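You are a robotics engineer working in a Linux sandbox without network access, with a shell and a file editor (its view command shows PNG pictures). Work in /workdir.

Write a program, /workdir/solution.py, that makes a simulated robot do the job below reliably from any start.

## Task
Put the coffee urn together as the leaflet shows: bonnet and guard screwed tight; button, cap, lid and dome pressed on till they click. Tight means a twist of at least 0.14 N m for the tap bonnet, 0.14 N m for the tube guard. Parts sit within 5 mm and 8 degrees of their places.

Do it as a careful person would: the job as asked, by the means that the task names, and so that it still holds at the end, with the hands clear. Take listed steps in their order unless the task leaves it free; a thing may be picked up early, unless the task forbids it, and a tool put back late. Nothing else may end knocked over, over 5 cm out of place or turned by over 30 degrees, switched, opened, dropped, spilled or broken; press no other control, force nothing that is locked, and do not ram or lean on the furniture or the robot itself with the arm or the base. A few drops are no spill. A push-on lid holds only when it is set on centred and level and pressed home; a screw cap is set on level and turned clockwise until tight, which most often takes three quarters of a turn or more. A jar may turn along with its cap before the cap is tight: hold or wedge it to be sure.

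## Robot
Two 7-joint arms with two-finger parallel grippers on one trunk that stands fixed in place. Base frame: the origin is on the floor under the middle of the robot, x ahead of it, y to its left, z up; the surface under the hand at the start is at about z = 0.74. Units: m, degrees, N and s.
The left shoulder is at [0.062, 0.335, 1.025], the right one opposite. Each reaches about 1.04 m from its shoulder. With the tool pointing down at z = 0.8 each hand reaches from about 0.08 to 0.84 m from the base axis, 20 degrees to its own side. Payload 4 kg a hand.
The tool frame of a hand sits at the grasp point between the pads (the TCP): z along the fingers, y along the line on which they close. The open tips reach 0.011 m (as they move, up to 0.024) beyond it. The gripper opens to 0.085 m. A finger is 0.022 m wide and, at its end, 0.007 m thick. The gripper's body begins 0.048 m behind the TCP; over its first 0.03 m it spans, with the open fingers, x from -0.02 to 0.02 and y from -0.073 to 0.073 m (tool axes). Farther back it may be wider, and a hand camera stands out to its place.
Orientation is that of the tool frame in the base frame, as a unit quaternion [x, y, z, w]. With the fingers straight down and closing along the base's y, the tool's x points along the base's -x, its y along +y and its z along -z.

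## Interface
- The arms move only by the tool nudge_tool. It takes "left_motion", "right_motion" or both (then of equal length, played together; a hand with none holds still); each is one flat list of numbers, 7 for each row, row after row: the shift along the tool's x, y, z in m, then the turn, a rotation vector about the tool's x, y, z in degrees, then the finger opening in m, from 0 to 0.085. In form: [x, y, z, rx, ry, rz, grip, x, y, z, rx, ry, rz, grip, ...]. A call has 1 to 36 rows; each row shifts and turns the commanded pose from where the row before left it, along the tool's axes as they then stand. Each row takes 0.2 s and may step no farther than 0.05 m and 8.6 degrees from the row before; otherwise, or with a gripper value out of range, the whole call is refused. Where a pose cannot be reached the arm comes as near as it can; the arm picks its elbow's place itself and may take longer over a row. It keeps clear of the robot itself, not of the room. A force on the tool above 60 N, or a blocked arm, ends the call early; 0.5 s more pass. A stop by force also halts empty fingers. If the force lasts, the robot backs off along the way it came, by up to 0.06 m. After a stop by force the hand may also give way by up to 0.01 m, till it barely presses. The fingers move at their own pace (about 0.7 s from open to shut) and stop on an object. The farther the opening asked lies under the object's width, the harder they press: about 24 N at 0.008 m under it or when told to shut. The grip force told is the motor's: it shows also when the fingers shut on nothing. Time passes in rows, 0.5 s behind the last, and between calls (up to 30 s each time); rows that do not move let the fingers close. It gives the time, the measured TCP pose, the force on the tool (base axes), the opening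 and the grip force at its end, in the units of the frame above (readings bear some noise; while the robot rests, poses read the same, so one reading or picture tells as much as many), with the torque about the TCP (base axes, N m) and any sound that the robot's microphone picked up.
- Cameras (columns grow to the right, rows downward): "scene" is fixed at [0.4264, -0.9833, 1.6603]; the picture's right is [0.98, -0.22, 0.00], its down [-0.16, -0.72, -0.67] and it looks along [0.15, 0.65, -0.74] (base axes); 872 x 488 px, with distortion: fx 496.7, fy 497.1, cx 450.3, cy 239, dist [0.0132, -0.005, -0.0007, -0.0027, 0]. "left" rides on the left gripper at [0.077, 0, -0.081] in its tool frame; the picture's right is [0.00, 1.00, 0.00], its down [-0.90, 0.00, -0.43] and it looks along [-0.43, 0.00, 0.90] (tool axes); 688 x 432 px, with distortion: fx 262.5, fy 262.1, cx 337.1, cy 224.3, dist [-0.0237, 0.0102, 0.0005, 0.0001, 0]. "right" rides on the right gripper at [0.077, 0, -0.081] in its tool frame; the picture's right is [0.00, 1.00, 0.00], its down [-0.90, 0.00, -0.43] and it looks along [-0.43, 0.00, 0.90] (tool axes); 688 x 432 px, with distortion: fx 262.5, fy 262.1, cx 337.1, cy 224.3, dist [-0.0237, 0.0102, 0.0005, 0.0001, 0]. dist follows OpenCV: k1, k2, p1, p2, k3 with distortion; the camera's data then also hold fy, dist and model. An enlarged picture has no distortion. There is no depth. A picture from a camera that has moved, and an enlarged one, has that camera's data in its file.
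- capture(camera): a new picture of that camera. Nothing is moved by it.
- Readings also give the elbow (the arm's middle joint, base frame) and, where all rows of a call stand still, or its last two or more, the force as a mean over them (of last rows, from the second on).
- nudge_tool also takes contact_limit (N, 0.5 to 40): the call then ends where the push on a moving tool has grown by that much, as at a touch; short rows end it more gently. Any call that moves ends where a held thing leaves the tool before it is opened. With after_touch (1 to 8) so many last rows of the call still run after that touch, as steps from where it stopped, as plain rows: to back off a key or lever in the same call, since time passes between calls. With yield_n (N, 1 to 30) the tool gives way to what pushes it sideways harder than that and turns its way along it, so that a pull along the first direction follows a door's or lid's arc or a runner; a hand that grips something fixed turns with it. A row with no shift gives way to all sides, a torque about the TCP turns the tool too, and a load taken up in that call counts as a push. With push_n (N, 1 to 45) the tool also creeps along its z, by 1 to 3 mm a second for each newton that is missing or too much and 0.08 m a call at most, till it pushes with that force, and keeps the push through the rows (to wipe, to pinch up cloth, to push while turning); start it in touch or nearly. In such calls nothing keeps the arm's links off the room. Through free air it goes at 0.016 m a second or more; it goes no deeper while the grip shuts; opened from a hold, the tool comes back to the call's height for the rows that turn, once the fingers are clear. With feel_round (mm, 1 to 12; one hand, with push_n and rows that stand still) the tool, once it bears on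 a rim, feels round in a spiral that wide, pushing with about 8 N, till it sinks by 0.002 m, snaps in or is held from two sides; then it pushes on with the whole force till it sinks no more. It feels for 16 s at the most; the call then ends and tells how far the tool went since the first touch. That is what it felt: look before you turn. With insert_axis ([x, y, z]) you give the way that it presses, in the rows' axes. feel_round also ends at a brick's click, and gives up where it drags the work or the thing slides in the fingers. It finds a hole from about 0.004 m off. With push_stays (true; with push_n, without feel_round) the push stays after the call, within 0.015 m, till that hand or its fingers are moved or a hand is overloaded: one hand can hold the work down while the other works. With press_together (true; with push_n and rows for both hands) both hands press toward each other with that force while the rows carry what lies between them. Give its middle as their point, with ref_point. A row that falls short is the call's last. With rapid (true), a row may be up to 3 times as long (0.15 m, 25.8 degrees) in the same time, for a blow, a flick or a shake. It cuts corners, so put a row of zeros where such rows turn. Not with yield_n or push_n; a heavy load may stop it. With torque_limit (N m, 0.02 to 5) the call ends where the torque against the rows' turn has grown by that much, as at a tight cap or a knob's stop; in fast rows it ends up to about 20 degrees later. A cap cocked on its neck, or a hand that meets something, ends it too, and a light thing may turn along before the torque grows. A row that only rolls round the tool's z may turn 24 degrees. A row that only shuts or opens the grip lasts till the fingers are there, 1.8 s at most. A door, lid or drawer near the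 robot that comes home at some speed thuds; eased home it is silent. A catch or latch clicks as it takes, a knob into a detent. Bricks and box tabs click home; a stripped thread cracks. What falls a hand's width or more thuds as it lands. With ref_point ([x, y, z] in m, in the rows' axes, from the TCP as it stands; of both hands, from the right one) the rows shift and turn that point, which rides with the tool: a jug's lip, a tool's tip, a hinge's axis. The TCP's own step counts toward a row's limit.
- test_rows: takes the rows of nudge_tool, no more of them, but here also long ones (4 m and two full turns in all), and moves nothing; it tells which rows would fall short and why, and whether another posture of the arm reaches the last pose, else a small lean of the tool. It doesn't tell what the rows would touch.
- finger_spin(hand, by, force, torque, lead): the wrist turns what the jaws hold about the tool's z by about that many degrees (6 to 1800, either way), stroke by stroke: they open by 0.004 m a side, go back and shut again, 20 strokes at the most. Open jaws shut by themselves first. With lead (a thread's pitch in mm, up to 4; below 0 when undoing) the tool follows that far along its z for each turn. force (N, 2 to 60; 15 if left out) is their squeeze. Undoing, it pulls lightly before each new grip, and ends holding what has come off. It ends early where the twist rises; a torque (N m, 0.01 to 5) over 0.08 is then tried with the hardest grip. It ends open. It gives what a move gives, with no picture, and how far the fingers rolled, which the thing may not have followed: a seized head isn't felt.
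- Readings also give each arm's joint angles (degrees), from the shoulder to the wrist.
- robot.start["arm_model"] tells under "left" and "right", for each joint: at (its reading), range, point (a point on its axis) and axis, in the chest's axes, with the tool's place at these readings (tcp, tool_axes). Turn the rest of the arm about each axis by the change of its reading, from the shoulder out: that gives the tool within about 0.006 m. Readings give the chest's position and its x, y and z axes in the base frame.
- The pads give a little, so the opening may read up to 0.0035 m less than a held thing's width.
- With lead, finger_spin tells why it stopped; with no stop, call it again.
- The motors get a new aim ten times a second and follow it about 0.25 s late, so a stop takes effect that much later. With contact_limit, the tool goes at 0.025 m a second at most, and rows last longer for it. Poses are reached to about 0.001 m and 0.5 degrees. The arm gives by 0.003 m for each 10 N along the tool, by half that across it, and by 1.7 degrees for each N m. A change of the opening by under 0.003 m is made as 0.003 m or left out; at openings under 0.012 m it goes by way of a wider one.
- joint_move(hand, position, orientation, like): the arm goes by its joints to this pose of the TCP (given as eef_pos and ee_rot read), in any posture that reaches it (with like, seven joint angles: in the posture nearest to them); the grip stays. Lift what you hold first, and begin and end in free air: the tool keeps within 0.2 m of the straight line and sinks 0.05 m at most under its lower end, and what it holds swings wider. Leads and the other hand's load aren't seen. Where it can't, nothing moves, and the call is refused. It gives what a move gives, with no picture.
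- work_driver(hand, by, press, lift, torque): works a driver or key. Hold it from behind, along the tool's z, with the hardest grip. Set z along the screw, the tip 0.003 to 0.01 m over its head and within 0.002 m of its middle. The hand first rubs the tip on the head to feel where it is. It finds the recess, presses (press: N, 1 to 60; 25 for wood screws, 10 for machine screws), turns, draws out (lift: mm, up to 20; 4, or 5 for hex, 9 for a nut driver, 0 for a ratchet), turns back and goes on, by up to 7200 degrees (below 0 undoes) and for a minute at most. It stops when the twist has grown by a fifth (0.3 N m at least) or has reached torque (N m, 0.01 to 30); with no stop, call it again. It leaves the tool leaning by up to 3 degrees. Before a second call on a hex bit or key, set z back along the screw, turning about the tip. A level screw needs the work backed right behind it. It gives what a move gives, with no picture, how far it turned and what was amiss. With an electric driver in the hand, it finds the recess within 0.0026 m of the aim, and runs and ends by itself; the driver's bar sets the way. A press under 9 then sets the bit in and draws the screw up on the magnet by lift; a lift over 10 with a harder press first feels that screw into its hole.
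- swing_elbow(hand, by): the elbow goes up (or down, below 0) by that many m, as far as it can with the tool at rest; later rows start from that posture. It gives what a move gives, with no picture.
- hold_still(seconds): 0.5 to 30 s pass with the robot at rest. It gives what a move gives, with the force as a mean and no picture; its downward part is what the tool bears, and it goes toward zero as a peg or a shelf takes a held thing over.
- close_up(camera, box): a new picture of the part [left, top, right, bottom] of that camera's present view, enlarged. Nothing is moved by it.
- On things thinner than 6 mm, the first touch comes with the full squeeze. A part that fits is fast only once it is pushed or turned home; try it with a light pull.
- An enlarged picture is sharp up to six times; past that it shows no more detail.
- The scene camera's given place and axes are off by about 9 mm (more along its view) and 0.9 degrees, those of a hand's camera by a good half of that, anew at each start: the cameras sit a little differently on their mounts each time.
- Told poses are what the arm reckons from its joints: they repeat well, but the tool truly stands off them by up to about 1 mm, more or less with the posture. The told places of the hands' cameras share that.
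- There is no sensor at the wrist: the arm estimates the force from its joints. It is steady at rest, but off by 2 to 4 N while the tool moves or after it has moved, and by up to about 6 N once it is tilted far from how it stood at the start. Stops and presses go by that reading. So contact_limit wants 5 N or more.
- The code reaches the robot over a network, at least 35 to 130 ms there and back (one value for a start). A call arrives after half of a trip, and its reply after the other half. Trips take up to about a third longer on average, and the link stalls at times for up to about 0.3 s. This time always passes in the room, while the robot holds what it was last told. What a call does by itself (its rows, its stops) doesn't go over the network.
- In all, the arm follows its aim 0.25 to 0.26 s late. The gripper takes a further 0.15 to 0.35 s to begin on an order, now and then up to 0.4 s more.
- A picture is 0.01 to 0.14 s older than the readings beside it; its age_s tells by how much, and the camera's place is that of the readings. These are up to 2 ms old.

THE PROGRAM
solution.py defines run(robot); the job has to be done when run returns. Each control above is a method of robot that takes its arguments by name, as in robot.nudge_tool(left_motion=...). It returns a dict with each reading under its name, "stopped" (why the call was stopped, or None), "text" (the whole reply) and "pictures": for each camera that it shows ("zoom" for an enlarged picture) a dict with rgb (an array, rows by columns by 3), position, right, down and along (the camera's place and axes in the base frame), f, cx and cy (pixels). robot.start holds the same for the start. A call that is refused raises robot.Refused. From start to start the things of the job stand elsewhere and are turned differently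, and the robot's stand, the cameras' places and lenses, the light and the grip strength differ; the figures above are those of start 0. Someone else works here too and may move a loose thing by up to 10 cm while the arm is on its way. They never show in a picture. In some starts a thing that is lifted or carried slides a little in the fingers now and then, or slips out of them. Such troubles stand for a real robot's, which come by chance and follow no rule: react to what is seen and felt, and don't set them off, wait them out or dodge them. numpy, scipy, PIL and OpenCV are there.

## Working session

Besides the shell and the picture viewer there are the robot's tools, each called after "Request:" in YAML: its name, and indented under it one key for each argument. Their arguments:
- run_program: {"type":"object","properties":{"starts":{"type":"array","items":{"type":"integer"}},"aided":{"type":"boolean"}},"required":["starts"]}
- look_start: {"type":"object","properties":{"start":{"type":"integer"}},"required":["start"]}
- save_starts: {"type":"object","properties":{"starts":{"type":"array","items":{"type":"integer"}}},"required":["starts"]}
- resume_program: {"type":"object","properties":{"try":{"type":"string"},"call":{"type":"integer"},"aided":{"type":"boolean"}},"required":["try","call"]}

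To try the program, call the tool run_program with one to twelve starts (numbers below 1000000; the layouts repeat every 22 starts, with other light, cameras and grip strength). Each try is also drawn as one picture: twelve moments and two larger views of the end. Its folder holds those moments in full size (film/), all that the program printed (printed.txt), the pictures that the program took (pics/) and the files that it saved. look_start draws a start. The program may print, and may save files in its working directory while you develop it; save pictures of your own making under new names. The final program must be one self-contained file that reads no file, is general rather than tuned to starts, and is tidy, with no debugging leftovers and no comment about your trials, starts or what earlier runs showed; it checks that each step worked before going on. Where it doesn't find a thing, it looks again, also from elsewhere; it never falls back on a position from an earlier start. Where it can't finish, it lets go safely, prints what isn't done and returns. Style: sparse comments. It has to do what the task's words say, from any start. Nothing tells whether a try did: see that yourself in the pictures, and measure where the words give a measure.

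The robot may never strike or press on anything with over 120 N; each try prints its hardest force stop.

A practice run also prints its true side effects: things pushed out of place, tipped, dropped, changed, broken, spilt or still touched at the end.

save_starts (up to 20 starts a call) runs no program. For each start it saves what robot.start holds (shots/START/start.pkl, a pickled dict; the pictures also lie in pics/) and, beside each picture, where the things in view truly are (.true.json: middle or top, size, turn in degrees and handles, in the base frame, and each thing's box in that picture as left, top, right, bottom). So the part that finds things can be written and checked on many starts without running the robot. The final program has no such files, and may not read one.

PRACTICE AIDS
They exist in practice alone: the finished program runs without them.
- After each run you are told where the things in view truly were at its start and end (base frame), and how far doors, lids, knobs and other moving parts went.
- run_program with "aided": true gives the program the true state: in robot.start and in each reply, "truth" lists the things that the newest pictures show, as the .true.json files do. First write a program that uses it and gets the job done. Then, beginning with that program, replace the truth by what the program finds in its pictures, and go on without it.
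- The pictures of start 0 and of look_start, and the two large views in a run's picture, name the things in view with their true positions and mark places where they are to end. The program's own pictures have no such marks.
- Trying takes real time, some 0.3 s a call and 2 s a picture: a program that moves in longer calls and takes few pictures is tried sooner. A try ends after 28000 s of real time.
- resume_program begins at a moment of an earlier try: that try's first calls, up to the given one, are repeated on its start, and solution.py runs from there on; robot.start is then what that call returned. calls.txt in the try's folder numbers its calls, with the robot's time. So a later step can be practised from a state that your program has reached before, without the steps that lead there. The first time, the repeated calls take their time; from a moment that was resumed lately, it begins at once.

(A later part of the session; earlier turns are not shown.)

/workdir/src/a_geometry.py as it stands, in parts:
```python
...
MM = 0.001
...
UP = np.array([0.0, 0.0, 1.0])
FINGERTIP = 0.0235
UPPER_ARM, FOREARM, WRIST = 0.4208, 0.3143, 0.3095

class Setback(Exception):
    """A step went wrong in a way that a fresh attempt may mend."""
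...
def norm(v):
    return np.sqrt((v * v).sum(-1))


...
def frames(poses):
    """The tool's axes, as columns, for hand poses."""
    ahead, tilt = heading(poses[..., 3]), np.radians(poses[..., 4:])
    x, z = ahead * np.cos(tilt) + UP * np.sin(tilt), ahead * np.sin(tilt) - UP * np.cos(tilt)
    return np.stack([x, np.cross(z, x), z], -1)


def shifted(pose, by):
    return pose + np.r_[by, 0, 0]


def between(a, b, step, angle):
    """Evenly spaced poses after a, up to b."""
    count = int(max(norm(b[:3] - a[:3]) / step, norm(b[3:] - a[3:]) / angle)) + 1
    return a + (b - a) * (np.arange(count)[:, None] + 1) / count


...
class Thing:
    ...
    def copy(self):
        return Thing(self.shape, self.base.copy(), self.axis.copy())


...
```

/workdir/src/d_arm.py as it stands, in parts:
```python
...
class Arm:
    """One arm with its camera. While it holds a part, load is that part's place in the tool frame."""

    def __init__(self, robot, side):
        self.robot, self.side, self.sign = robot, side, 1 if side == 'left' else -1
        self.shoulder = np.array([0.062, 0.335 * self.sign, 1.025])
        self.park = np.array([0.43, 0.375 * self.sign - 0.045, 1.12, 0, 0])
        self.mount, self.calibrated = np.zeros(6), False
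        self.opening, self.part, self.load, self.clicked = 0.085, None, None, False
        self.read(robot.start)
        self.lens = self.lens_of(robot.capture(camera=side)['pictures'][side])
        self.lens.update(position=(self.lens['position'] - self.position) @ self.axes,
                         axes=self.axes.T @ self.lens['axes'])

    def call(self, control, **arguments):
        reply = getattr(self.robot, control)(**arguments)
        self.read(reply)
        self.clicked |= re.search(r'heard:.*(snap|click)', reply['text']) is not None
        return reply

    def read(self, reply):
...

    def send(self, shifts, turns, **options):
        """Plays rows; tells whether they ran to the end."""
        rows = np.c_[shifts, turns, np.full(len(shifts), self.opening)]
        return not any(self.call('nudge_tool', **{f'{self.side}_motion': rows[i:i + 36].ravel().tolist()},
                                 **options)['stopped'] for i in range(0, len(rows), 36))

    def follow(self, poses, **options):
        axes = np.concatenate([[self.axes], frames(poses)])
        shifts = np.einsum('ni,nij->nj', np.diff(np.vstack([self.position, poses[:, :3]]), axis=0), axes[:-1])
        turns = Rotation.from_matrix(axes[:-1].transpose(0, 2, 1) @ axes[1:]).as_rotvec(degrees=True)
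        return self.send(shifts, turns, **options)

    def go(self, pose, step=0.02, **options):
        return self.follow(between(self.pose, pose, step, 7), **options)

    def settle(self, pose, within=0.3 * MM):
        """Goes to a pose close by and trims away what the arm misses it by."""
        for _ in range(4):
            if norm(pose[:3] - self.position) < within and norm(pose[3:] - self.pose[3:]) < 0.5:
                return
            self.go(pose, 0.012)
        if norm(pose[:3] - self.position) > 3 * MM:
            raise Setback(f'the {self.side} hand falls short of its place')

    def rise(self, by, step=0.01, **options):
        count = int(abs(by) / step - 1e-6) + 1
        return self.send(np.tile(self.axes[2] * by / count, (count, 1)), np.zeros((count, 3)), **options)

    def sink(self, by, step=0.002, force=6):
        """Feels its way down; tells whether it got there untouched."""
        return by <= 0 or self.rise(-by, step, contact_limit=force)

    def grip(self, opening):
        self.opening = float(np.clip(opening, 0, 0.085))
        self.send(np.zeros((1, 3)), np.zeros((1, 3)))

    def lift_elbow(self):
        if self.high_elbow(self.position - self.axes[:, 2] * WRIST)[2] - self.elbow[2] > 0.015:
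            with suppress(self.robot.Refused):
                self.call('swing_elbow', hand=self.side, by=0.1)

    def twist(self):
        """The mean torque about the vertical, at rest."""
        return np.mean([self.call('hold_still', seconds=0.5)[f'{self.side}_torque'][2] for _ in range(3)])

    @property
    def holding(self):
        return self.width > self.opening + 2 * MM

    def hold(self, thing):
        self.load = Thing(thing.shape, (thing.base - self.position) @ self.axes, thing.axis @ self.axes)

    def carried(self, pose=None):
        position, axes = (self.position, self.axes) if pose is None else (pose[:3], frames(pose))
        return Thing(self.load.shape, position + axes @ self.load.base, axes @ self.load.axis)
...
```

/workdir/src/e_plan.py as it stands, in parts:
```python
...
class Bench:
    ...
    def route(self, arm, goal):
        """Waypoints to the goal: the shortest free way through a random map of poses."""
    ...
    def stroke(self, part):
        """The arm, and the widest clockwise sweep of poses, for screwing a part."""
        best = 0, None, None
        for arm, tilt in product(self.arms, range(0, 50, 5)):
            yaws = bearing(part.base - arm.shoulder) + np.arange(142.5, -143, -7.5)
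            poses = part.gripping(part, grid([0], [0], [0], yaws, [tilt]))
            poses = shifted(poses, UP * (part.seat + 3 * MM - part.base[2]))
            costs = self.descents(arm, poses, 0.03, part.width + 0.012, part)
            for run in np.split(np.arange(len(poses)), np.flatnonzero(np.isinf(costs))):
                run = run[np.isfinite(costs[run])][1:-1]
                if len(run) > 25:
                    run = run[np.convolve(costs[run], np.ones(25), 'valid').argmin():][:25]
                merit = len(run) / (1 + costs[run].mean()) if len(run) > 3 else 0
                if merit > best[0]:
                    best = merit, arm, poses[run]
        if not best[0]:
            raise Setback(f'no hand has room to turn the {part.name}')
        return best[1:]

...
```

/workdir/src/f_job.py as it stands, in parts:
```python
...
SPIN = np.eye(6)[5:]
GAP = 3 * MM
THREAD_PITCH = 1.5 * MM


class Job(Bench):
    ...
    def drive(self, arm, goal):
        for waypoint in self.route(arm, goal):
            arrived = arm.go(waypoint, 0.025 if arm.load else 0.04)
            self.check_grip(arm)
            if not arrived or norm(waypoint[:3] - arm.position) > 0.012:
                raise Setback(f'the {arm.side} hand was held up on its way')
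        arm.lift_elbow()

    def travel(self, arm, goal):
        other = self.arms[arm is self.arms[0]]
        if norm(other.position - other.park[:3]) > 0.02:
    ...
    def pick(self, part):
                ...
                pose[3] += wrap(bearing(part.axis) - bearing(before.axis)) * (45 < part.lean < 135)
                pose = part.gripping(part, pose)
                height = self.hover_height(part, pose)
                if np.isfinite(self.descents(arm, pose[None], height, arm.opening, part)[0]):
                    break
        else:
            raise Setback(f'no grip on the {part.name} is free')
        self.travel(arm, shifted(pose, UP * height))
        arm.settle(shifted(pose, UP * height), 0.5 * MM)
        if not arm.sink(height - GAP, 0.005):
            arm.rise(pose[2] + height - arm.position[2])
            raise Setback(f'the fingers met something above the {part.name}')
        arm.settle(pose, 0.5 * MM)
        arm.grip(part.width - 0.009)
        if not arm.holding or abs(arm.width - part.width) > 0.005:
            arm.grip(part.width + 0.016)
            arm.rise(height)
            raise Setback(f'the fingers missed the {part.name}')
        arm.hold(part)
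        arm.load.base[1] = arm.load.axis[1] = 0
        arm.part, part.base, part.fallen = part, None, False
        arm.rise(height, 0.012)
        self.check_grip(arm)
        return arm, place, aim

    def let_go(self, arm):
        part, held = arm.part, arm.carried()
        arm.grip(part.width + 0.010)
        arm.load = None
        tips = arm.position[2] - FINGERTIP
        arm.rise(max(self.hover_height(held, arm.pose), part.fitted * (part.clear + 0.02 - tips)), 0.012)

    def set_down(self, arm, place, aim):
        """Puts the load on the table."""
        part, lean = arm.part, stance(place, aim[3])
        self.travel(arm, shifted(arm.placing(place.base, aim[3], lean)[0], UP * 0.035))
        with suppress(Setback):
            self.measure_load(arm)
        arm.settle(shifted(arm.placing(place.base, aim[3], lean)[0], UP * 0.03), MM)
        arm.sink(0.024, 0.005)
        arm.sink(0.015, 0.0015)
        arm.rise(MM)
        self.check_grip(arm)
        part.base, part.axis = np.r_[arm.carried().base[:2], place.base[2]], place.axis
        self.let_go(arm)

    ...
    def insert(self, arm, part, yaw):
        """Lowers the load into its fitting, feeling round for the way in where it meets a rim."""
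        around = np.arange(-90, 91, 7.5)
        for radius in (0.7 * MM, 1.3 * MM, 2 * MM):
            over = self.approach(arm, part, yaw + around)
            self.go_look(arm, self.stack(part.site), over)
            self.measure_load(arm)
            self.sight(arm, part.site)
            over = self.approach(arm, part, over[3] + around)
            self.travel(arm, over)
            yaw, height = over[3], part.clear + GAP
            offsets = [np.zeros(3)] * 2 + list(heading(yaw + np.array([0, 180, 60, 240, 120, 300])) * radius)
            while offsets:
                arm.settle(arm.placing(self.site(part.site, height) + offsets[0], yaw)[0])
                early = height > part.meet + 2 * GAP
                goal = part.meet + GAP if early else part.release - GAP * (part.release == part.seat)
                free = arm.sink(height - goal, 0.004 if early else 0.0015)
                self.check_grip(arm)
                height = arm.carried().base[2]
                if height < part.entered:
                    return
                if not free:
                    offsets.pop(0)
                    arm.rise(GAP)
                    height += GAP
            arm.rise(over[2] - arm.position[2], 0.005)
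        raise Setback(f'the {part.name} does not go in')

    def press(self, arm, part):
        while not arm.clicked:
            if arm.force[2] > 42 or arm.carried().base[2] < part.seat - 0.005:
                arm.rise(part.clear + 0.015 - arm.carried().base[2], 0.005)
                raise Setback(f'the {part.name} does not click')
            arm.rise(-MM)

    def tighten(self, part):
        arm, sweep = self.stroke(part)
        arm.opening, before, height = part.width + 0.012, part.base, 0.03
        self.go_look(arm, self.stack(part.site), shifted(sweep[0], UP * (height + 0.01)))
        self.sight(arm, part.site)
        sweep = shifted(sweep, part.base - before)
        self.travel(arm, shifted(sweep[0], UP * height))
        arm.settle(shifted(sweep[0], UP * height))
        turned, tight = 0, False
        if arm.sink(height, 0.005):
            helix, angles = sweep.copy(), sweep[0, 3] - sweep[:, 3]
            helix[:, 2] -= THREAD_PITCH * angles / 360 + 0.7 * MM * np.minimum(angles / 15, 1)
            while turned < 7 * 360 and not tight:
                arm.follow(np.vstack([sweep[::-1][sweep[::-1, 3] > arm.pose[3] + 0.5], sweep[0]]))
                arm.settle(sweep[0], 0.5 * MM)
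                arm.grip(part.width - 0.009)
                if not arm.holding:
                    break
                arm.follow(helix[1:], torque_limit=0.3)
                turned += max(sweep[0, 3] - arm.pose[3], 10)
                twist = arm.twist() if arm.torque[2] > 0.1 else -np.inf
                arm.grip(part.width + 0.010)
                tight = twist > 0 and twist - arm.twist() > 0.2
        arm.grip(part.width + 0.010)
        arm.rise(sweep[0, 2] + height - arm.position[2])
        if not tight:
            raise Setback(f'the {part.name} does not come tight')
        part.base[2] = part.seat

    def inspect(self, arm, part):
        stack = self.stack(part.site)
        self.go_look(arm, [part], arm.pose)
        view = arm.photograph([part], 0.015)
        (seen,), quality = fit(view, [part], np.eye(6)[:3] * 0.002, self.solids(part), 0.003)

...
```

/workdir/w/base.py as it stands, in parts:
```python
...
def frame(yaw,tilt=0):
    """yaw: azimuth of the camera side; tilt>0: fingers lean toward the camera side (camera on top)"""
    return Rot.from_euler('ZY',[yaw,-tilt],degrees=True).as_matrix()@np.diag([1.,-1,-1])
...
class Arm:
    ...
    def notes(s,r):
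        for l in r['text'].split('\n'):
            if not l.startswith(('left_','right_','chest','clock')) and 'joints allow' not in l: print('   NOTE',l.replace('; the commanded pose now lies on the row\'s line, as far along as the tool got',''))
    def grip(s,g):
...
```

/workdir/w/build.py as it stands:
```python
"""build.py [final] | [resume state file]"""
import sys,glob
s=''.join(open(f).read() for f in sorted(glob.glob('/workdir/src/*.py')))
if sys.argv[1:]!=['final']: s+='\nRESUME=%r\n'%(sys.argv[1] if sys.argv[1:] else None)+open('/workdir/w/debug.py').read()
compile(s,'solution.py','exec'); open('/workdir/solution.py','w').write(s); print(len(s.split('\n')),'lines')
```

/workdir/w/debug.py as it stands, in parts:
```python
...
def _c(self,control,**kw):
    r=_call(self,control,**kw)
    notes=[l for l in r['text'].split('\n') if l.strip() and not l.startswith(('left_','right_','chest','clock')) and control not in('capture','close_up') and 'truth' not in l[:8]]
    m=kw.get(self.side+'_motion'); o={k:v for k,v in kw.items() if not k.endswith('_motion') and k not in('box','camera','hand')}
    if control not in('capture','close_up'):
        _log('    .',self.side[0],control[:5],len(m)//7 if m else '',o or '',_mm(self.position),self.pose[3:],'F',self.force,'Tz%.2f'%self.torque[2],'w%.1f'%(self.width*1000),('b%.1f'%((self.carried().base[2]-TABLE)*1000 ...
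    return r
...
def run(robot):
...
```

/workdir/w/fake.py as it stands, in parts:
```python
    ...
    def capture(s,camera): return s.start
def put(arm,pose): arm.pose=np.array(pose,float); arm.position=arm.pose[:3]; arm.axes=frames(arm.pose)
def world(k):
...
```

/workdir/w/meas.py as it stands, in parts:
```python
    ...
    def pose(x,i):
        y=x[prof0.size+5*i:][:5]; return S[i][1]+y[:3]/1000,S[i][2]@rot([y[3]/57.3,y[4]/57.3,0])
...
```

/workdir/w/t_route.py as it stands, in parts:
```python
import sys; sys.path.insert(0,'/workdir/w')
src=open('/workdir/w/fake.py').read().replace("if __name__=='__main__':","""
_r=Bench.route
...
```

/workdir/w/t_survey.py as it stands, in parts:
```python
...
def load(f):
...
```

```bash
cd /workdir; grep -h "^76 \|^138 " runs/013_start4/log.txt | cut -c100-400; python3 - <<'E'
p='src/d_arm.py'; s=open(p).read()
a=s.index("    def send(self"); b=s.index("    def lift_elbow")
s=s[:a]+'''    def follow(self, poses, **options):
        """Moves the aim through the poses; tells whether nothing stopped it."""
        for first in range(0, len(poses), 36):
            path = np.vstack([self.aim, poses[first:first + 36]])
            axes = np.concatenate([[self.aim_axes], frames(path[1:])])
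            shifts = np.einsum('ni,nij->nj', np.diff(path[:, :3], axis=0), axes[:-1])
            turns = Rotation.from_matrix(axes[:-1].transpose(0, 2, 1) @ axes[1:]).as_rotvec(degrees=True)
            rows = np.c_[shifts, turns, np.full(len(shifts), self.opening)].ravel().tolist()
            stopped = self.call('nudge_tool', **{f'{self.side}_motion': rows}, **options)['stopped']
            if stopped:
                path = np.vstack([np.linspace(a, b, 20) for a, b in zip(path, path[1:])])
                path = path[[norm((path - self.pose) * [1, 1, 1, 0.003, 0.003]).argmin()]]
            self.aim, self.aim_axes = path[-1], frames(path[-1])
            if stopped:
                return False
        return True

    def go(self, pose, step=0.02, **options):
        return self.follow(between(self.aim, pose, step, 7), **options)

    def reaim(self):
        """In free air the tool stands at its aim, so a gap between them is an error of bookkeeping."""
        if norm(self.aim[:3] - self.position) > 2 * MM or np.abs(self.aim_axes - self.axes).max() > 0.012:
            self.aim, self.aim_axes = self.pose, self.axes

    def settle(self, pose, within=0.4 * MM):
        """Goes exactly to a pose close by. The arm ignores tiny steps, so each trim comes with a hop."""
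        point = self.load.base if self.load else UP * FINGERTIP
        if norm(pose - self.aim) > 1e-6:
            self.follow(np.vstack([between(self.aim, shifted(pose, UP * GAP), 0.012, 7), pose]))
        for _ in range(4):
            miss = pose[:3] + frames(pose) @ point - self.position - self.axes @ point
            if norm(miss * [1, 1, 0.4]) < within:
                return
            self.aim = shifted(self.aim, -miss * (0.6 if norm(miss) < 1.2 * MM else 1))
            self.follow(np.vstack([between(self.aim, shifted(pose, UP * GAP), 0.012, 7), pose]))
        if norm(miss) > 2 * MM:
            raise Setback(f'the {self.side} hand falls short of its place')

    def rise(self, by, step=0.012, **options):
        return self.go(shifted(self.aim, UP * by), step, **options)

    def sink(self, by, step=0.002, force=6):
        """Feels its way down; tells whether it got there untouched."""
        return by <= 0 or self.rise(-by, step, contact_limit=force)

    def grip(self, opening):
        self.opening = float(np.clip(opening, 0, 0.085))
        self.call('nudge_tool', **{f'{self.side}_motion': [0] * 6 + [self.opening]})

'''+s[b:]
a=s.index("    def twist(self"); b=s.index("    @property\n    def holding")
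s=s[:a]+s[b:]
s=s.replace("        self.read(robot.start)\n","        self.read(robot.start)\n        self.aim, self.aim_axes = self.pose, self.axes\n")
s=s.replace('''    """One arm with its camera. While it holds a part, load is that part's place in the tool frame."""''','''    """One arm with its camera. pose is measured and aim is commanded; load is a held part in the tool frame."""''')
open(p,'w').write(s)
p='src/a_geometry.py'; s=open(p).read()
s=s.replace("FINGERTIP = 0.0235\n","GAP = 3 * MM\nFINGERTIP = 0.0235\n"); open(p,'w').write(s)
p='src/f_job.py'; s=open(p).read()
s=s.replace("GAP = 3 * MM\n","")
s=s.replace('''        for waypoint in self.route(arm, goal):
            arrived''','''        for waypoint in self.route(arm, goal):
            arm.reaim()
            arrived''')
s=s.replace('''        arm.lift_elbow()

    def travel''','''        arm.lift_elbow()
        arm.reaim()

    def travel''')
s=s.replace("arm.settle(shifted(pose, UP * height), 0.5 * MM)\n        if not arm.sink(height - GAP, 0.005):","arm.settle(shifted(pose, UP * height), 0.6 * MM)\n        if not arm.sink(height, 0.005):")
s=s.replace("arm.settle(pose, 0.5 * MM)","arm.settle(pose, 0.8 * MM)")
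s=s.replace("arm.rise(height, 0.012)","arm.rise(height)").replace("(part.clear + 0.02 - tips)), 0.012)","(part.clear + 0.02 - tips)))")
s=s.replace("arm.rise(MM)\n","arm.rise(1.2 * MM)\n").replace("arm.rise(-MM)","arm.rise(-1.2 * MM)")
s=s.replace('''                    arm.rise(GAP)
                    height += GAP''','''                    height += GAP
                    arm.rise(GAP)''')
a=s.index("        turned, tight = 0, False"); b=s.index("    def inspect")
s=s[:a]+'''        tight = arm.sink(height, 0.005) and self.screw(arm, part, sweep)
        arm.grip(part.width + 0.010)
        arm.rise(sweep[0, 2] + height - arm.position[2])
        if not tight:
            raise Setback(f'the {part.name} does not come tight')
        part.base[2] = part.seat

    @staticmethod
    def screw(arm, part, sweep):
        """Turns stroke by stroke until a firm twist meets a torque that goes when the fingers open."""
        helix, angles, turned = sweep.copy(), sweep[0, 3] - sweep[:, 3], 0
        helix[:, 2] -= THREAD_PITCH * angles / 360 + 0.7 * MM * np.minimum(angles / 15, 1)
        arm.settle(sweep[0], 0.6 * MM)
        while turned < 7 * 360:
            arm.grip(part.width - 0.009)
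            if not arm.holding:
                break
            before = arm.aim[3]
            if not arm.follow(helix[:-1][helix[:-1, 3] < before - 0.1], torque_limit=0.22):
                arm.go(np.array([np.interp(sweep[0, 3] - arm.aim[3] + 7, angles, column) for column in helix.T]))
            turned, twist = turned + before - arm.aim[3], arm.torque[2]
            arm.grip(part.width + 0.010)
            if twist - arm.torque[2] > 0.22:
                return True
            if arm.aim[3] < helix[-3, 3]:
                arm.follow(sweep[sweep[:, 3] > arm.aim[3] + 0.1][::-1])
                arm.settle(sweep[0], 1.2 * MM)
        return False

'''+s[b:]
open(p,'w').write(s)
p='src/e_plan.py'; s=open(p).read()
s=s.replace("run = run[np.isfinite(costs[run])][1:-1]","run = run[np.isfinite(costs[run])]").replace("if len(run) > 25:","if len(run) > 26:").replace("np.ones(25), 'valid').argmin():][:25]","np.ones(26), 'valid').argmin():][:26]").replace("if len(run) > 3 else 0","if len(run) > 4 else 0")
open(p,'w').write(s)
p='w/debug.py'; s=open(p).read()
s=s.replace("not l.startswith(('left_','right_','chest','clock'))","not l.startswith(('left_','right_','chest','clock')) and 'joints allow' not in l")
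s=s.replace("control[:5],len(m)//7 if m else '',o or '',","control[:5].replace('nudge',''),len(m)//7 if m else '',''.join(k[0]+str(v) for k,v in o.items()),")
s=s.replace("' | '.join(notes)[:200])","('aim%s'%((self.position-self.aim[:3])*1000) if 0 else ''),' | '.join(notes)[:260])")
open(p,'w').write(s)
p='w/fake.py'; s=open(p).read()
s=s.replace("arm.axes=frames(arm.pose)","arm.axes=frames(arm.pose); arm.aim,arm.aim_axes=arm.pose,arm.axes"); open(p,'w').write(s)
E
python3 w/build.py
```

```text
-0.03 w32.0 b104.3 right joints allow a turn about the tool's z of: [230.0, -230.0] | stopped in row 17 (right hand): the force on the tool changed by as much as was asked; the commanded pose now lies on the row's line,
] Tz-0.20 w31.7  right joints allow a turn about the tool's z of: [310.0, -140.0] | stopped in row 2 (right hand): the torque grew by the amount asked; the commanded pose is now the measured one
1470 lines
```

Request:
run_program:
  starts: [4,0,9]
  aided: true

```text
start 4: the program ran to its end; ended at 746 s after 418 calls; force stops 0; side effects: urn stem is still touched; picture: runs/015_start4/film.png
truly, at the start (base frame, m): urn body middle [0.58, -0.05, 0.842], turned -90.0 degrees; tap plunger middle [0.389, 0.062, 0.765], turned -100.0 degrees; sight tube middle [0.668, -0.364, 0.787], turned -68.0 degrees; pump stem middle [0.565, -0.242, 0.804], turned 37.0 degrees; spacer sleeve middle [0.461, -0.388, 0.75], turned 93.0 degrees; coffee basket middle [0.738, 0.172, 0.76], turned 107.0 degrees; spreader plate middle [0.63, 0.359, 0.749], turned 82.0 degrees; tap bonnet middle [0.672, -0.258, 0.747], turned -95.0 degrees; tap button middle [0.455, -0.207, 0.749], turned 115.0 degrees; tube guard middle [0.54, -0.488, 0.752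], turned -64.0 degrees; guard cap middle [0.542, -0.355, 0.747], turned -140.0 degrees; urn lid middle [0.472, 0.292, 0.76], turned 177.0 degrees; lid dome middle [0.387, -0.094, 0.754], turned -17.0 degrees; tube holder middle [0.668, -0.364, 0.751], turned -68.0 degrees
truly, at the end (base frame, m): urn body middle [0.577, -0.05, 0.842], turned -90.0 degrees; tap plunger middle [0.459, -0.049, 0.843], turned -114.0 degrees; sight tube middle [0.519, -0.05, 0.878], turned -64.0 degrees; pump stem middle [0.421, -0.42, 1.054], turned 49.0 degrees; spacer sleeve middle [0.461, -0.388, 0.75], turned 93.0 degrees; coffee basket middle [0.738, 0.172, 0.76], turned 107.0 degrees; spreader plate middle [0.63, 0.359, 0.749], turned 82.0 degrees; tap bonnet middle [0.459, -0.049, 0.843], turned -63.0 degrees; tap button middle [0.459, -0.049, 0.867], turned 152.0 degrees; tube guard middle [0.519, -0.049, 0.88], turned 140.0 degrees; guard cap middle [0.519, -0.049, 0.924], turned -106.0 degrees; urn lid middle [0.472, 0.292, 0.76], turned 177.0 degrees; lid dome middle [0.387, -0.094, 0.754], turned -17.0 degrees; tube holder middle [0.668, -0.364, 0.751], turned -68.0 degrees
Trying again: the button is not where it was.
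Trying again: the guard is not where it was.
Trying again: the guard is not where it was.
Trying again: the guard is not where it was.
Trying again: the guard is not where it was.
Trying again: the guard is not where it was.
Trying again: the guard is not where it was.
Trying again: the guard is not where it was.
Trying again: the right hand falls short of its place.
Not done: the right hand falls short of its place.
calls 418, robot time 746, cpu 48, mem 374 MB

start 0: the program ran to its end; ended at 422 s after 225 calls; force stops 0; side effects: none; picture: runs/015_start0/film.png
truly, at the start (base frame, m): urn body middle [0.642, -0.22, 0.842], turned 96.0 degrees; tap plunger middle [0.48, 0.033, 0.765], turned -32.0 degrees; sight tube middle [0.741, -0.58, 0.787], turned -103.0 degrees; pump stem middle [0.544, -0.442, 0.804], turned 113.0 degrees; spacer sleeve middle [0.525, -0.592, 0.75], turned 69.0 degrees; coffee basket middle [0.711, 0.007, 0.76], turned -75.0 degrees; spreader plate middle [0.751, 0.188, 0.749], turned 33.0 degrees; tap bonnet middle [0.659, -0.413, 0.747], turned -20.0 degrees; tap button middle [0.518, -0.501, 0.749], turned 1.0 degrees; tube guard middle [0.429, -0.183, 0.752], turned 114.0 degrees; guard cap middle [0.425, -0.385, 0.747], turned 116.0 degrees; urn lid middle [0.51, 0.166, 0.76], turned 10.0 degrees; lid dome middle [0.531, -0.017, 0.754], turned 85.0 degrees; tube holder middle [0.741, -0.58, 0.751], turned -103.0 degrees
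truly, at the end (base frame, m): urn body middle [0.642, -0.219, 0.842], turned 94.0 degrees; tap plunger middle [0.76, -0.211, 0.843], turned -4.0 degrees; sight tube middle [0.701, -0.215, 0.878], turned -73.0 degrees; pump stem middle [0.544, -0.442, 0.804], turned 113.0 degrees; spacer sleeve middle [0.525, -0.592, 0.75], turned 69.0 degrees; coffee basket middle [0.711, 0.007, 0.76], turned -75.0 degrees; spreader plate middle [0.751, 0.188, 0.749], turned 33.0 degrees; tap bonnet middle [0.761, -0.211, 0.843], turned -103.0 degrees; tap button middle [0.76, -0.211, 0.867], turned -27.0 degrees; tube guard middle [0.429, -0.183, 0.752], turned 114.0 degrees; guard cap middle [0.425, -0.385, 0.747], turned 116.0 degrees; urn lid middle [0.51, 0.166, 0.76], turned 10.0 degrees; lid dome middle [0.531, -0.017, 0.754], turned 85.0 degrees
Trying again: the fingers missed the bonnet.
Trying again: the bonnet is not where it was.
Trying again: the guard is not where it was.
Trying again: the guard is not where it was.
Trying again: the guard is not where it was.
Trying again: the right hand was held up on its way.
Trying again: the right hand was held up on its way.
Trying again: the right hand was held up on its way.
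Trying again: the right hand was held up on its way.
Trying again: the right hand was held up on its way.
Trying again: the right hand was held up on its way.
Trying again: the right hand was held up on its way.
Not done: the guard could not be fitted.
calls 225, robot time 422, cpu 48, mem 370 MB

start 9: the program ran to its end; ended at 478 s after 249 calls; force stops 0; side effects: none; picture: runs/015_start9/film.png
truly, at the start (base frame, m): urn body middle [0.577, -0.069, 0.842], turned -91.0 degrees; tap plunger middle [0.562, -0.28, 0.765], turned 13.0 degrees; sight tube middle [0.712, -0.381, 0.787], turned -99.0 degrees; pump stem middle [0.541, -0.232, 0.804], turned 98.0 degrees; spacer sleeve middle [0.554, -0.362, 0.75], turned -168.0 degrees; coffee basket middle [0.718, 0.155, 0.76], turned 89.0 degrees; spreader plate middle [0.654, 0.317, 0.749], turned 38.0 degrees; tap bonnet middle [0.426, -0.297, 0.747], turned -70.0 degrees; tap button middle [0.443, -0.35, 0.749], turned 10.0 degrees; tube guard middle [0.492, -0.477, 0.752], turned -56.0 degrees; guard cap middle [0.628, -0.326, 0.747], turned 20.0 degrees; urn lid middle [0.428, 0.271, 0.76], turned 52.0 degrees; lid dome middle [0.398, 0.072, 0.754], turned -94.0 degrees; tube holder middle [0.712, -0.381, 0.751], turned -99.0 degrees
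truly, at the end (base frame, m): urn body middle [0.576, -0.071, 0.842], turned -91.0 degrees; tap plunger middle [0.457, -0.069, 0.843], turned 71.0 degrees; sight tube middle [0.517, -0.07, 0.878], turned -80.0 degrees; pump stem middle [0.541, -0.232, 0.804], turned 98.0 degrees; spacer sleeve middle [0.554, -0.362, 0.75], turned -168.0 degrees; coffee basket middle [0.718, 0.155, 0.76], turned 89.0 degrees; spreader plate middle [0.654, 0.317, 0.749], turned 38.0 degrees; tap bonnet middle [0.457, -0.069, 0.843], turned -33.0 degrees; tap button middle [0.457, -0.069, 0.867], turned 61.0 degrees; tube guard middle [0.544, -0.446, 0.752], turned -145.0 degrees; guard cap middle [0.628, -0.326, 0.747], turned 20.0 degrees; urn lid middle [0.428, 0.271, 0.76], turned 52.0 degrees; lid dome middle [0.398, 0.072, 0.754], turned -94.0 degrees
Trying again: the guard is not where it was.
Trying again: the guard is not where it was.
Trying again: the guard is not where it was.
Trying again: the guard is not where it was.
Trying again: the guard is not where it was.
Trying again: the guard is not where it was.
Trying again: the guard is not where it was.
Trying again: the guard is not where it was.
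Trying again: the guard is not where it was.
Trying again: the guard is not where it was.
Not done: the guard could not be fitted.
calls 249, robot time 478, cpu 47, mem 385 MB
```

```bash
cd /workdir; cat > w/fits.py <<'E'
"""fits.py out cols scale files..."""
import sys,cv2,numpy as np
cols,sc=int(sys.argv[1]),float(sys.argv[2]); ims=[cv2.resize(cv2.imread(f),None,fx=sc,fy=sc,interpolation=cv2.INTER_AREA) for f in sys.argv[3:]]
ims+=[ims[0]*0]*(-len(ims)%cols)
cv2.imwrite('/workdir/w/m1.png',np.vstack([np.hstack(ims[i:i+cols]) for i in range(0,len(ims),cols)]))
E
cat > w/lg.sh <<'E'
#!/bin/bash
# lg.sh run from to [all]: log between call numbers
awk -v a=$2 -v b=$3 '$1+0>=a && $1+0<=b' /workdir/runs/$1/log.txt | ( [ "$4" ] && cat || grep -v '    \. \| > \(plan\|pick\|locate\|sight\|measure\|inspect\|let_go\)' ) | sed 's/  */ /g; s/\[ /[/g; s/ \]/]/g; s/fits\///; s/ cpu0\.[0-9]//; s/stopped in row \([0-9]*\) ([a-z]* hand): the force on the tool changed.*/TOUCH\1/; s/stopped in row \([0-9]*\) ([a-z]* hand): the torque grew.*/TORQUE\1/' | cut -c1-${W:-170}
E
chmod +x w/lg.sh; w/lg.sh 015_start4 100 420 | head -120
```

```text
111 t222 < install STATE 111 cpu2.2
111 t222 > install button
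111 t222 < plan right [18. -10.] None [50.4 -10.]
113 t231 TRUTH moved tap button [455. -207. 9.] 115.0 0 -> [447. -147. 9.] 112.0 0
114 t231 fit 010_button_locate q0.04 shift [10.2 -1.2 0.] turn 0.0
114 t231 PRINT Trying again: the button is not where it was.
114 t231 > search button
120 t241 < search err [0.8 -1.4 0.5] tilt 0.0/0
120 t241 < plan right [10.8 -10.] None [50.4 -10.]
122 t246 fit 011_button_locate q0.79 shift [-1.4 -0.5 0.] turn 0.0
122 t246 < locate err [-0.6 -1.8 0.5] tilt 0.0/0
128 t254 > insert right button 
131 t259 fit 012_button_measure_load q0.70 shift [0.4 -0.5 0.4] turn 0.5
131 t259 < measure_load err [-0.3 -1.9 -0.7] tilt 0.2/1
132 t259 fit 013_button_sight q0.48 shift [-2.2 -2.1 0.] turn 0.0
132 t259 < sight urn err [0.4 1.] 0.7
139 t268 > press right button
144 t273 fit 014_button_inspect q0.85 shift [0.3 0.5 0.8] turn 0.0
144 t273 < inspect err [-0.6 -2. 0.5] tilt 0.0/0
144 t273 < install STATE 144 cpu2.1
144 t273 > install sight tube
144 t273 < plan right [-2.9 0.] None [1.8 0.]
147 t277 fit 015_tube_locate q0.67 shift [0.7 0. 0.] turn 0.0
147 t277 < locate err [-0.2 -1.1 0.5] tilt 0.0/0
152 t286 > insert right sight tube 
155 t290 fit 016_tube_measure_load q0.71 shift [-0.5 -0.5 0.2] turn 0.2
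155 t290 < measure_load err [-0.4 -0.8 -0.2] tilt 0.3/0
156 t290 fit 017_tube_sight q0.73 shift [-1.1 -0.7 0.] turn 0.0
156 t290 < sight urn err [-0.7 1.] 1.0
165 t302 fit 018_tube_inspect q0.66 shift [0.2 -0.5 -0.6] turn 0.0
165 t302 < inspect err [-0.7 -1. 0.5] tilt 0.0/0
165 t302 < install STATE 165 cpu1.0
165 t302 > install guard
165 t302 < plan right [-60. -30.] [485. 100. 0.] [-44.2 60.] cpu1.2
169 t310 fit 019_guard_locate q0.29 shift [1.7 1.3 0.] turn 1.1
169 t310 fit 020_guard_locate q0.19 shift [-1.1 1.3 0.] turn 0.2
169 t310 PRINT Trying again: the guard is not where it was.
169 t310 > search guard
176 t322 < search err [-1.3 0.3 0.3] tilt 91.6/92 cpu1.4
176 t322 < plan right [-60. -30.] [485. 100. 0.] [-44.2 60.] cpu1.2
178 t329 fit 021_guard_locate q0.29 shift [1.8 1. 0.] turn 1.4
178 t329 fit 022_guard_locate q0.21 shift [4. -4.2 0.] turn 0.2
178 t329 PRINT Trying again: the guard is not where it was.
178 t329 > search guard
185 t339 < search err [-0.9 -0.1 0.3] tilt 91.6/92 cpu1.4
185 t339 < plan right [-60. -30.] [485. 100. 0.] [-44.2 60.] cpu1.2
187 t346 fit 023_guard_locate q0.28 shift [0.3 0.2 0.] turn 1.9
187 t346 fit 024_guard_locate q0.20 shift [4. -1.7 0.] turn 1.2
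187 t346 PRINT Trying again: the guard is not where it was.
187 t346 > search guard
194 t357 < search err [-0.5 -0.5 0.3] tilt 91.6/92 cpu1.5
194 t357 < plan right [-60. -30.] [485. 100. 0.] [-44.2 60.] cpu1.3
196 t364 fit 025_guard_locate q0.28 shift [0.1 -0. 0.] turn 0.9
196 t364 fit 026_guard_locate q0.20 shift [1.8 -4.7 0.] turn 0.9
196 t364 PRINT Trying again: the guard is not where it was.
196 t364 > search guard
203 t376 < search err [-0.1 -0.9 0.3] tilt 91.6/92 cpu1.4
203 t376 < plan right [-60. -30.] [485. 100. 0.] [-44.2 60.] cpu1.2
205 t383 fit 027_guard_locate q0.28 shift [1.1 2.5 0.] turn 0.7
205 t383 fit 028_guard_locate q0.22 shift [1.8 -2.7 0.] turn 1.0
205 t383 PRINT Trying again: the guard is not where it was.
205 t383 > search guard
212 t395 < search err [0.2 -1.2 0.3] tilt 91.6/92 cpu1.5
212 t395 < plan right [-60. -30.] [485. 100. 0.] [-44.2 60.] cpu1.2
214 t402 fit 029_guard_locate q0.27 shift [0.4 3.3 0.] turn 0.8
214 t402 fit 030_guard_locate q0.22 shift [0.2 -0.3 0.] turn 1.0
214 t402 PRINT Trying again: the guard is not where it was.
214 t402 > search guard
220 t412 < search err [0.6 -1.6 0.3] tilt 91.6/92 cpu1.4
220 t412 < plan right [-60. -30.] [485. 100. 0.] [-44.2 60.] cpu1.2
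222 t419 fit 031_guard_locate q0.29 shift [-4.5 1. 0.] turn 0.7
222 t419 fit 032_guard_locate q0.23 shift [1.3 -2.1 0.] turn 1.1
222 t419 PRINT Trying again: the guard is not where it was.
222 t419 > search guard
229 t431 < search err [1. -2. 0.3] tilt 91.6/92 cpu1.4
229 t431 < plan right [-60. -30.] [485. 100. 0.] [-44.2 60.] cpu1.2
231 t438 fit 033_guard_locate q0.30 shift [-4.7 0.9 0.] turn 0.8
231 t438 fit 034_guard_locate q0.20 shift [0.4 -1. 0.] turn 1.0
231 t438 < locate err [-3.8 -1.1 0.3] tilt 91.6/92
237 t447 > set_down right 
241 t457 fit 035_guard_measure_load q0.37 shift [0.4 0.1 -0.2] turn 0.5
241 t457 < measure_load err [-0.3 -0.9 -0.5] tilt 0.5/2
247 t465 < plan left [-29.1 0.] None [-25.2 0.]
250 t472 fit 036_guard_locate q0.53 shift [2.1 1.2 0.] turn 0.0
250 t472 < locate err [1.2 -1.1 0.] tilt 0.0/0
255 t480 > insert left guard 
258 t484 fit 037_guard_measure_load q0.64 shift [-0. 0.3 -0.5] turn 0.2
258 t484 < measure_load err [0.8 0.1 -0.8] tilt 0.4/1
259 t484 fit 038_guard_sight q0.57 shift [1.6 0.2 0.] turn 0.0
259 t484 < sight urn err [0.9 1.] 0.9
275 t505 fit 039_guard_inspect q0.61 shift [0. 0.2 -0.3] turn 0.0
275 t505 < inspect err [1.9 -0.8 -0.6] tilt 0.0/0
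275 t505 > tighten guard
278 t513 fit 040_guard_sight q0.61 shift [-0.2 -0.4 0.] turn 0.0
278 t513 < sight urn err [1.7 1.] 1.1
321 t622 < install STATE 321 cpu23.8
321 t622 > install cap
321 t622 < plan right [-2.5 0.] None [31.7 0.]
325 t627 fit 041_cap_locate q0.68 shift [-1.1 -0.1 0.] turn 0.0
325 t627 < locate err [-1.6 -1.2 0.5] tilt 0.0/0
330 t635 > insert right cap 
333 t640 fit 042_cap_measure_load q0.83 shift [1.1 -0.1 0.8] turn 0.5
333 t640 < measure_load err [-0.1 -0.8 1.1] tilt 0.6/0
334 t640 fit 043_cap_sight q0.55 shift [-2.3 1.2 0.] turn 0.0
334 t640 < sight urn err [0.4 -0.] 0.5
341 t649 > press right cap
351 t658 fit 044_cap_inspect q0.85 shift [0.6 0.6 1.9] turn 0.0
351 t658 < inspect err [-0.6 -1.9 -0.5] tilt 0.0/0
351 t658 < install STATE 351 cpu1.2
351 t658 > install stem
351 t658 < plan right [-19.6 10.] None [26.6 10.]
354 t661 fit 045_stem_locate q0.68 shift [-1.5 -0.5 0.] turn 0.0
354 t661 < locate err [-1.2 -1.3 0.] tilt 0.0/0
359 t669 > insert right stem 
362 t673 fit 046_stem_measure_load q0.66 shift [-0.2 0. 0.3] turn 0.5
362 t673 < measure_load err [-1.4 -1.4 -0.6] tilt 0.4/0
363 t673 fit 047_stem_sight q0.34 shift [-0.3 -1.3 0.] turn 0.0
363 t673 < sight urn err [0.1 -1.3] 0.5
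415 t738 PRINT Trying again: the right hand falls short of its place.
415 t738 PRINT Not done: the right hand falls short of its place.
```

```bash
cd /workdir; F=runs/015_start4/fits; python3 w/fits.py 4 0.7 $F/{003,007,013,017,019,020,035,036,037,038,040,043,046,047}*.jpg runs/015_start9/fits/020*.jpg runs/015_start0/fits/021*.jpg; w/lg.sh 015_start4 133 141 all; w/lg.sh 015_start4 260 321 all | grep -v fit | cut -c1-120 | awk 'NR<18 || /TORQ|TRUTH|heard/ || NR>56' ;  w/lg.sh 015_start4 337 348 all; w/lg.sh 015_start4 364 376 all
```

```text
133 t260 . r 1 [461.7 -49.5 171.3] [50.1 -10.5] F [0.3 1.4 1.1] Tz0.03 w23.1 b142.0 
134 t261 . r 2 [461.7 -49.6 159.3] [50.1 -10.6] F [1.2 -1.6 2.7] Tz-0.11 w23.1 b130.0 
135 t262 . r 2 [461.7 -49.6 160.2] [50.1 -10.6] F [0.3 -1.2 2.] Tz-0.01 w23.1 b130.9 
136 t263 . r 2 [460.3 -49.9 160.6] [50.1 -10.6] F [1.6 0.6 1.6] Tz-0.05 w23.1 b131.3 
137 t264 . r 2 [461.2 -50.6 159.8] [50.1 -10.6] F [0.9 0.2 2.4] Tz-0.09 w23.1 b130.5 
138 t265 . r 2 [461.4 -49.5 160.6] [50.1 -10.6] F [-0.3 -1.1 1.4] Tz-0.17 w23.1 b131.3 
139 t268 . r 11 c6 [461.5 -48.9 148.] [50.1 -10.5] F [-0.4 0.6 6.2] Tz0.01 w23.1 b118.7 
139 t268 > press right button
140 t269 . r 1 [460.8 -49.1 146.7] [50. -10.5] F [-2.1 0.4 6.6] Tz0.00 w23.1 b117.4 heard: snap
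140 t269 > let_go right
141 t271 . r 1 [460.9 -48.9 147.8] [50. -10.7] F [1.4 0. 1.9] Tz-0.05 w34.0 b118.5 
260 t485 . l 1 [520. -51.2 287.7] [-25.4 -0.4] F [0.9 -0.4 0.5] Tz-0.04 w21.1 b194.4 
261 t486 . l 2 [519.5 -51.6 276.7] [-25.4 -0.3] F [-0.3 0.9 0.2] Tz-0.05 w21.1 b183.4 
262 t487 . l 2 [521.3 -52.4 276.9] [-25.4 -0.3] F [0.5 -0.3 0.] Tz-0.10 w21.1 b183.6 
263 t488 . l 2 [520.3 -51.9 277.1] [-25.4 -0.3] F [0.5 0. 0.1] Tz-0.13 w21.1 b183.8 
264 t489 . l 2 [521.1 -53.2 278.] [-25.4 -0.3] F [0.4 1.6 -0.3] Tz0.02 w21.1 b184.7 
265 t490 . l 2 [520.4 -51.6 276.8] [-25.4 -0.3] F [0.5 0.9 0.2] Tz-0.04 w21.1 b183.5 
266 t495 . l 19 c6 [519.8 -51.9 204.5] [-25.4 -0.3] F [-0.2 -0.7 -0.4] Tz-0.12 w21.1 b111.2 
267 t496 . l 2 [519.9 -51.8 204.6] [-25.4 -0.3] F [0.2 0.1 1.4] Tz-0.05 w21.1 b111.3 
268 t497 . l 2 [519.9 -51.7 204.7] [-25.4 -0.3] F [-0.5 -0.4 2.5] Tz0.01 w21.1 b111.4 
269 t498 . l 2 [521. -52. 204.6] [-25.4 -0.3] F [-0.1 0.4 1.6] Tz-0.03 w21.1 b111.3 
270 t499 . l 2 [520.9 -52.2 204.9] [-25.4 -0.3] F [-0.2 0.7 1.7] Tz-0.14 w21.1 b111.6 
271 t502 . l 13 c6 [520.9 -51.4 193.7] [-25.3 -0.4] F [-1.2 1.3 1.9] Tz0.03 w21.1 b100.4 TOUCH12
271 t502 > let_go left
272 t503 . l 1 [520.2 -52.4 193.4] [-25.3 -0.4] F [-0.9 0.8 1.4] Tz0.02 w32.3 b100.1 
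273 t504 . l 4 [520.6 -52. 237.3] [-25.4 -0.2] F [-0.3 0.2 -0.4] Tz-0.08 w32.3 
273 t504 > inspect left guard
274 t505 . l 1 [520.1 -52.9 237.3] [-25.3 -0.4] F [0. 0.2 -0.5] Tz-0.10 w32.3 
282 t523 . r 24 t0.22 [516.8 -50.6 192.9] [-10.2 5.1] F [1.7 -1.3 1.2] Tz0.00 w22.1 TORQUE17
295 t557 . r 24 t0.22 [517.7 -52. 193.9] [14.3 4.6] F [1.8 -0.1 1.2] Tz0.14 w22.1 TORQUE13
312 t602 . r 1 [519. -52.8 194.9] [106.9 5.1] F [-1.2 -0.8 0.7] Tz0.02 w21.5 
313 t608 . r 24 t0.22 [518.8 -51.1 194.] [-72.7 4.9] F [-1.4 0.1 2.3] Tz0.09 w21.1 
314 t610 . r 1 [520.9 -50.9 194.2] [-73.4 4.9] F [1.6 0.6 2.3] Tz-0.12 w32.3 
315 t615 . r 24 [521. -52.9 195.] [107. 5.3] F [2.1 0.4 0.4] Tz-0.09 w32.3 
316 t617 . r 1 [519.3 -53.1 195.5] [107. 4.9] F [-0.5 -1.4 2.4] Tz-0.16 w21.1 
317 t618 . r 24 t0.22 [519. -52.2 195.6] [101.4 5.2] F [0.5 1. 1.3] Tz-0.38 w21.1 TORQUE2
318 t619 . r 2 [518.6 -52.3 195.6] [95.1 5.1] F [1.2 -0.3 1.7] Tz0.14 w21.1 
319 t620 . r 1 [518.9 -52.6 195.6] [94.6 5.2] F [1.5 -0.7 2.2] Tz-0.12 w32.3 
320 t621 . r 1 [518.9 -52.5 195.5] [94.6 5.2] F [1.6 -0.8 2.3] Tz-0.10 w32.3 
321 t622 . r 3 [518.7 -52.4 223.3] [94.6 5.2] F [1.2 0.2 1.8] Tz0.04 w32.3 
321 t622 < install STATE 321 cpu23.8
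321 t622 > install cap
321 t622 > pick cap
321 t622 > plan cap
321 t622 < plan right [-2.5 0.] None [31.7 0.]
337 t644 . r 2 [517.1 -51. 212.8] [31.6 0.1] F [1.2 -1.4 1.1] Tz0.01 w29.7 b187.2 
338 t644 . r 2 [517.2 -49.9 212.1] [31.6 0.1] F [1. -1.7 1.2] Tz0.04 w29.7 b186.5 
339 t646 . r 2 [517.1 -51.2 213.] [31.6 0.1] F [1.7 -1.6 0.6] Tz0.01 w29.7 b187.4 
340 t646 . r 2 [518.1 -50.3 212.5] [31.6 0.1] F [2.8 -1.2 1.3] Tz0.05 w29.7 b186.9 
341 t649 . r 10 c6 [518.1 -50. 203.8] [31.6 0.1] F [0.9 -1.6 1.5] Tz0.10 w29.7 b178.2 TOUCH10
341 t649 > press right cap
342 t650 . r 1 [518.1 -50. 203.7] [31.6 0.1] F [1. -1.5 2.8] Tz0.09 w29.7 b178.1 
343 t651 . r 1 [518.2 -49.9 203.7] [31.6 0.1] F [0.6 -1.6 4.7] Tz0.11 w29.7 b178.1 
344 t652 . r 1 [518.2 -49.9 203.6] [31.6 0.2] F [0.2 -1.9 7.5] Tz0.12 w29.7 b178.0 
345 t652 . r 1 [518.1 -50. 203.5] [31.6 0.4] F [0.2 -1.1 8.9] Tz0.12 w29.7 b177.9 
346 t653 . r 1 [518.2 -49.8 203.4] [31.6 0.3] F [-0.9 -2.5 10.7] Tz0.10 w29.7 b177.8 
347 t654 . r 1 [517.5 -50.2 202.6] [31.6 0.3] F [-0.6 -1. 11.] Tz0.10 w29.7 b177.0 heard: snap
347 t654 > let_go right
348 t656 . r 1 [517.5 -50.2 202.5] [31.6 0.1] F [1.1 -0.6 1.2] Tz0.10 w39.3 b176.9 
364 t675 . r 1 [630.7 -51.6 352.] [26.7 10.2] F [1. -1.6 0.5] Tz0.04 w7.9 b219.6 
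365 t676 . r 2 [630.5 -51.4 340.4] [26.7 10.2] F [0.9 -1.4 1.1] Tz0.08 w7.9 b208.0 
366 t677 . r 2 [628.9 -51.7 339.9] [26.8 9.9] F [2.1 -1.3 0.8] Tz0.02 w7.9 b207.5 
367 t678 . r 2 [630.5 -51.5 339.8] [26.8 9.9] F [2.3 -1.1 1.8] Tz-0.01 w7.9 b207.4 
368 t679 . r 2 [628.5 -50.7 340.3] [26.8 9.9] F [1.4 -1.2 0.1] Tz0.06 w7.9 b207.9 
369 t680 . r 2 [629.6 -50.3 340.6] [26.8 9.9] F [2.1 -1. 0.7] Tz-0.06 w7.9 b208.2 
370 t687 . r 35 c6 [629.2 -51.2 202.] [26.7 9.9] F [-0.8 -1.9 0.4] Tz-0.01 w7.9 b69.6 
371 t688 . r 2 [629.2 -51. 200.7] [26.8 9.9] F [0.2 -0.9 0.2] Tz0.00 w7.9 b68.3 
372 t689 . r 2 [629.9 -50.8 201.8] [26.7 9.9] F [1.1 -1.4 0.5] Tz0.07 w7.9 b69.4 
373 t691 . r 12 c6 [629.7 -50.9 200.5] [26.8 9.9] F [0.9 -1.8 0.9] Tz0.06 w7.9 b68.1 TOUCH6
374 t692 . r 1 [630. -50.7 203.7] [26.8 9.9] F [0.9 -3.2 0.] Tz0.05 w7.9 b71.3 
375 t693 . r 2 [630.1 -50.6 203.3] [26.8 9.9] F [1.8 -2.1 0.8] Tz0.06 w7.9 b70.9 
376 t694 . r 2 [629.9 -51.2 203.7] [26.7 10.] F [0.6 -0.4 1.3] Tz0.08 w7.9 b71.3 
```

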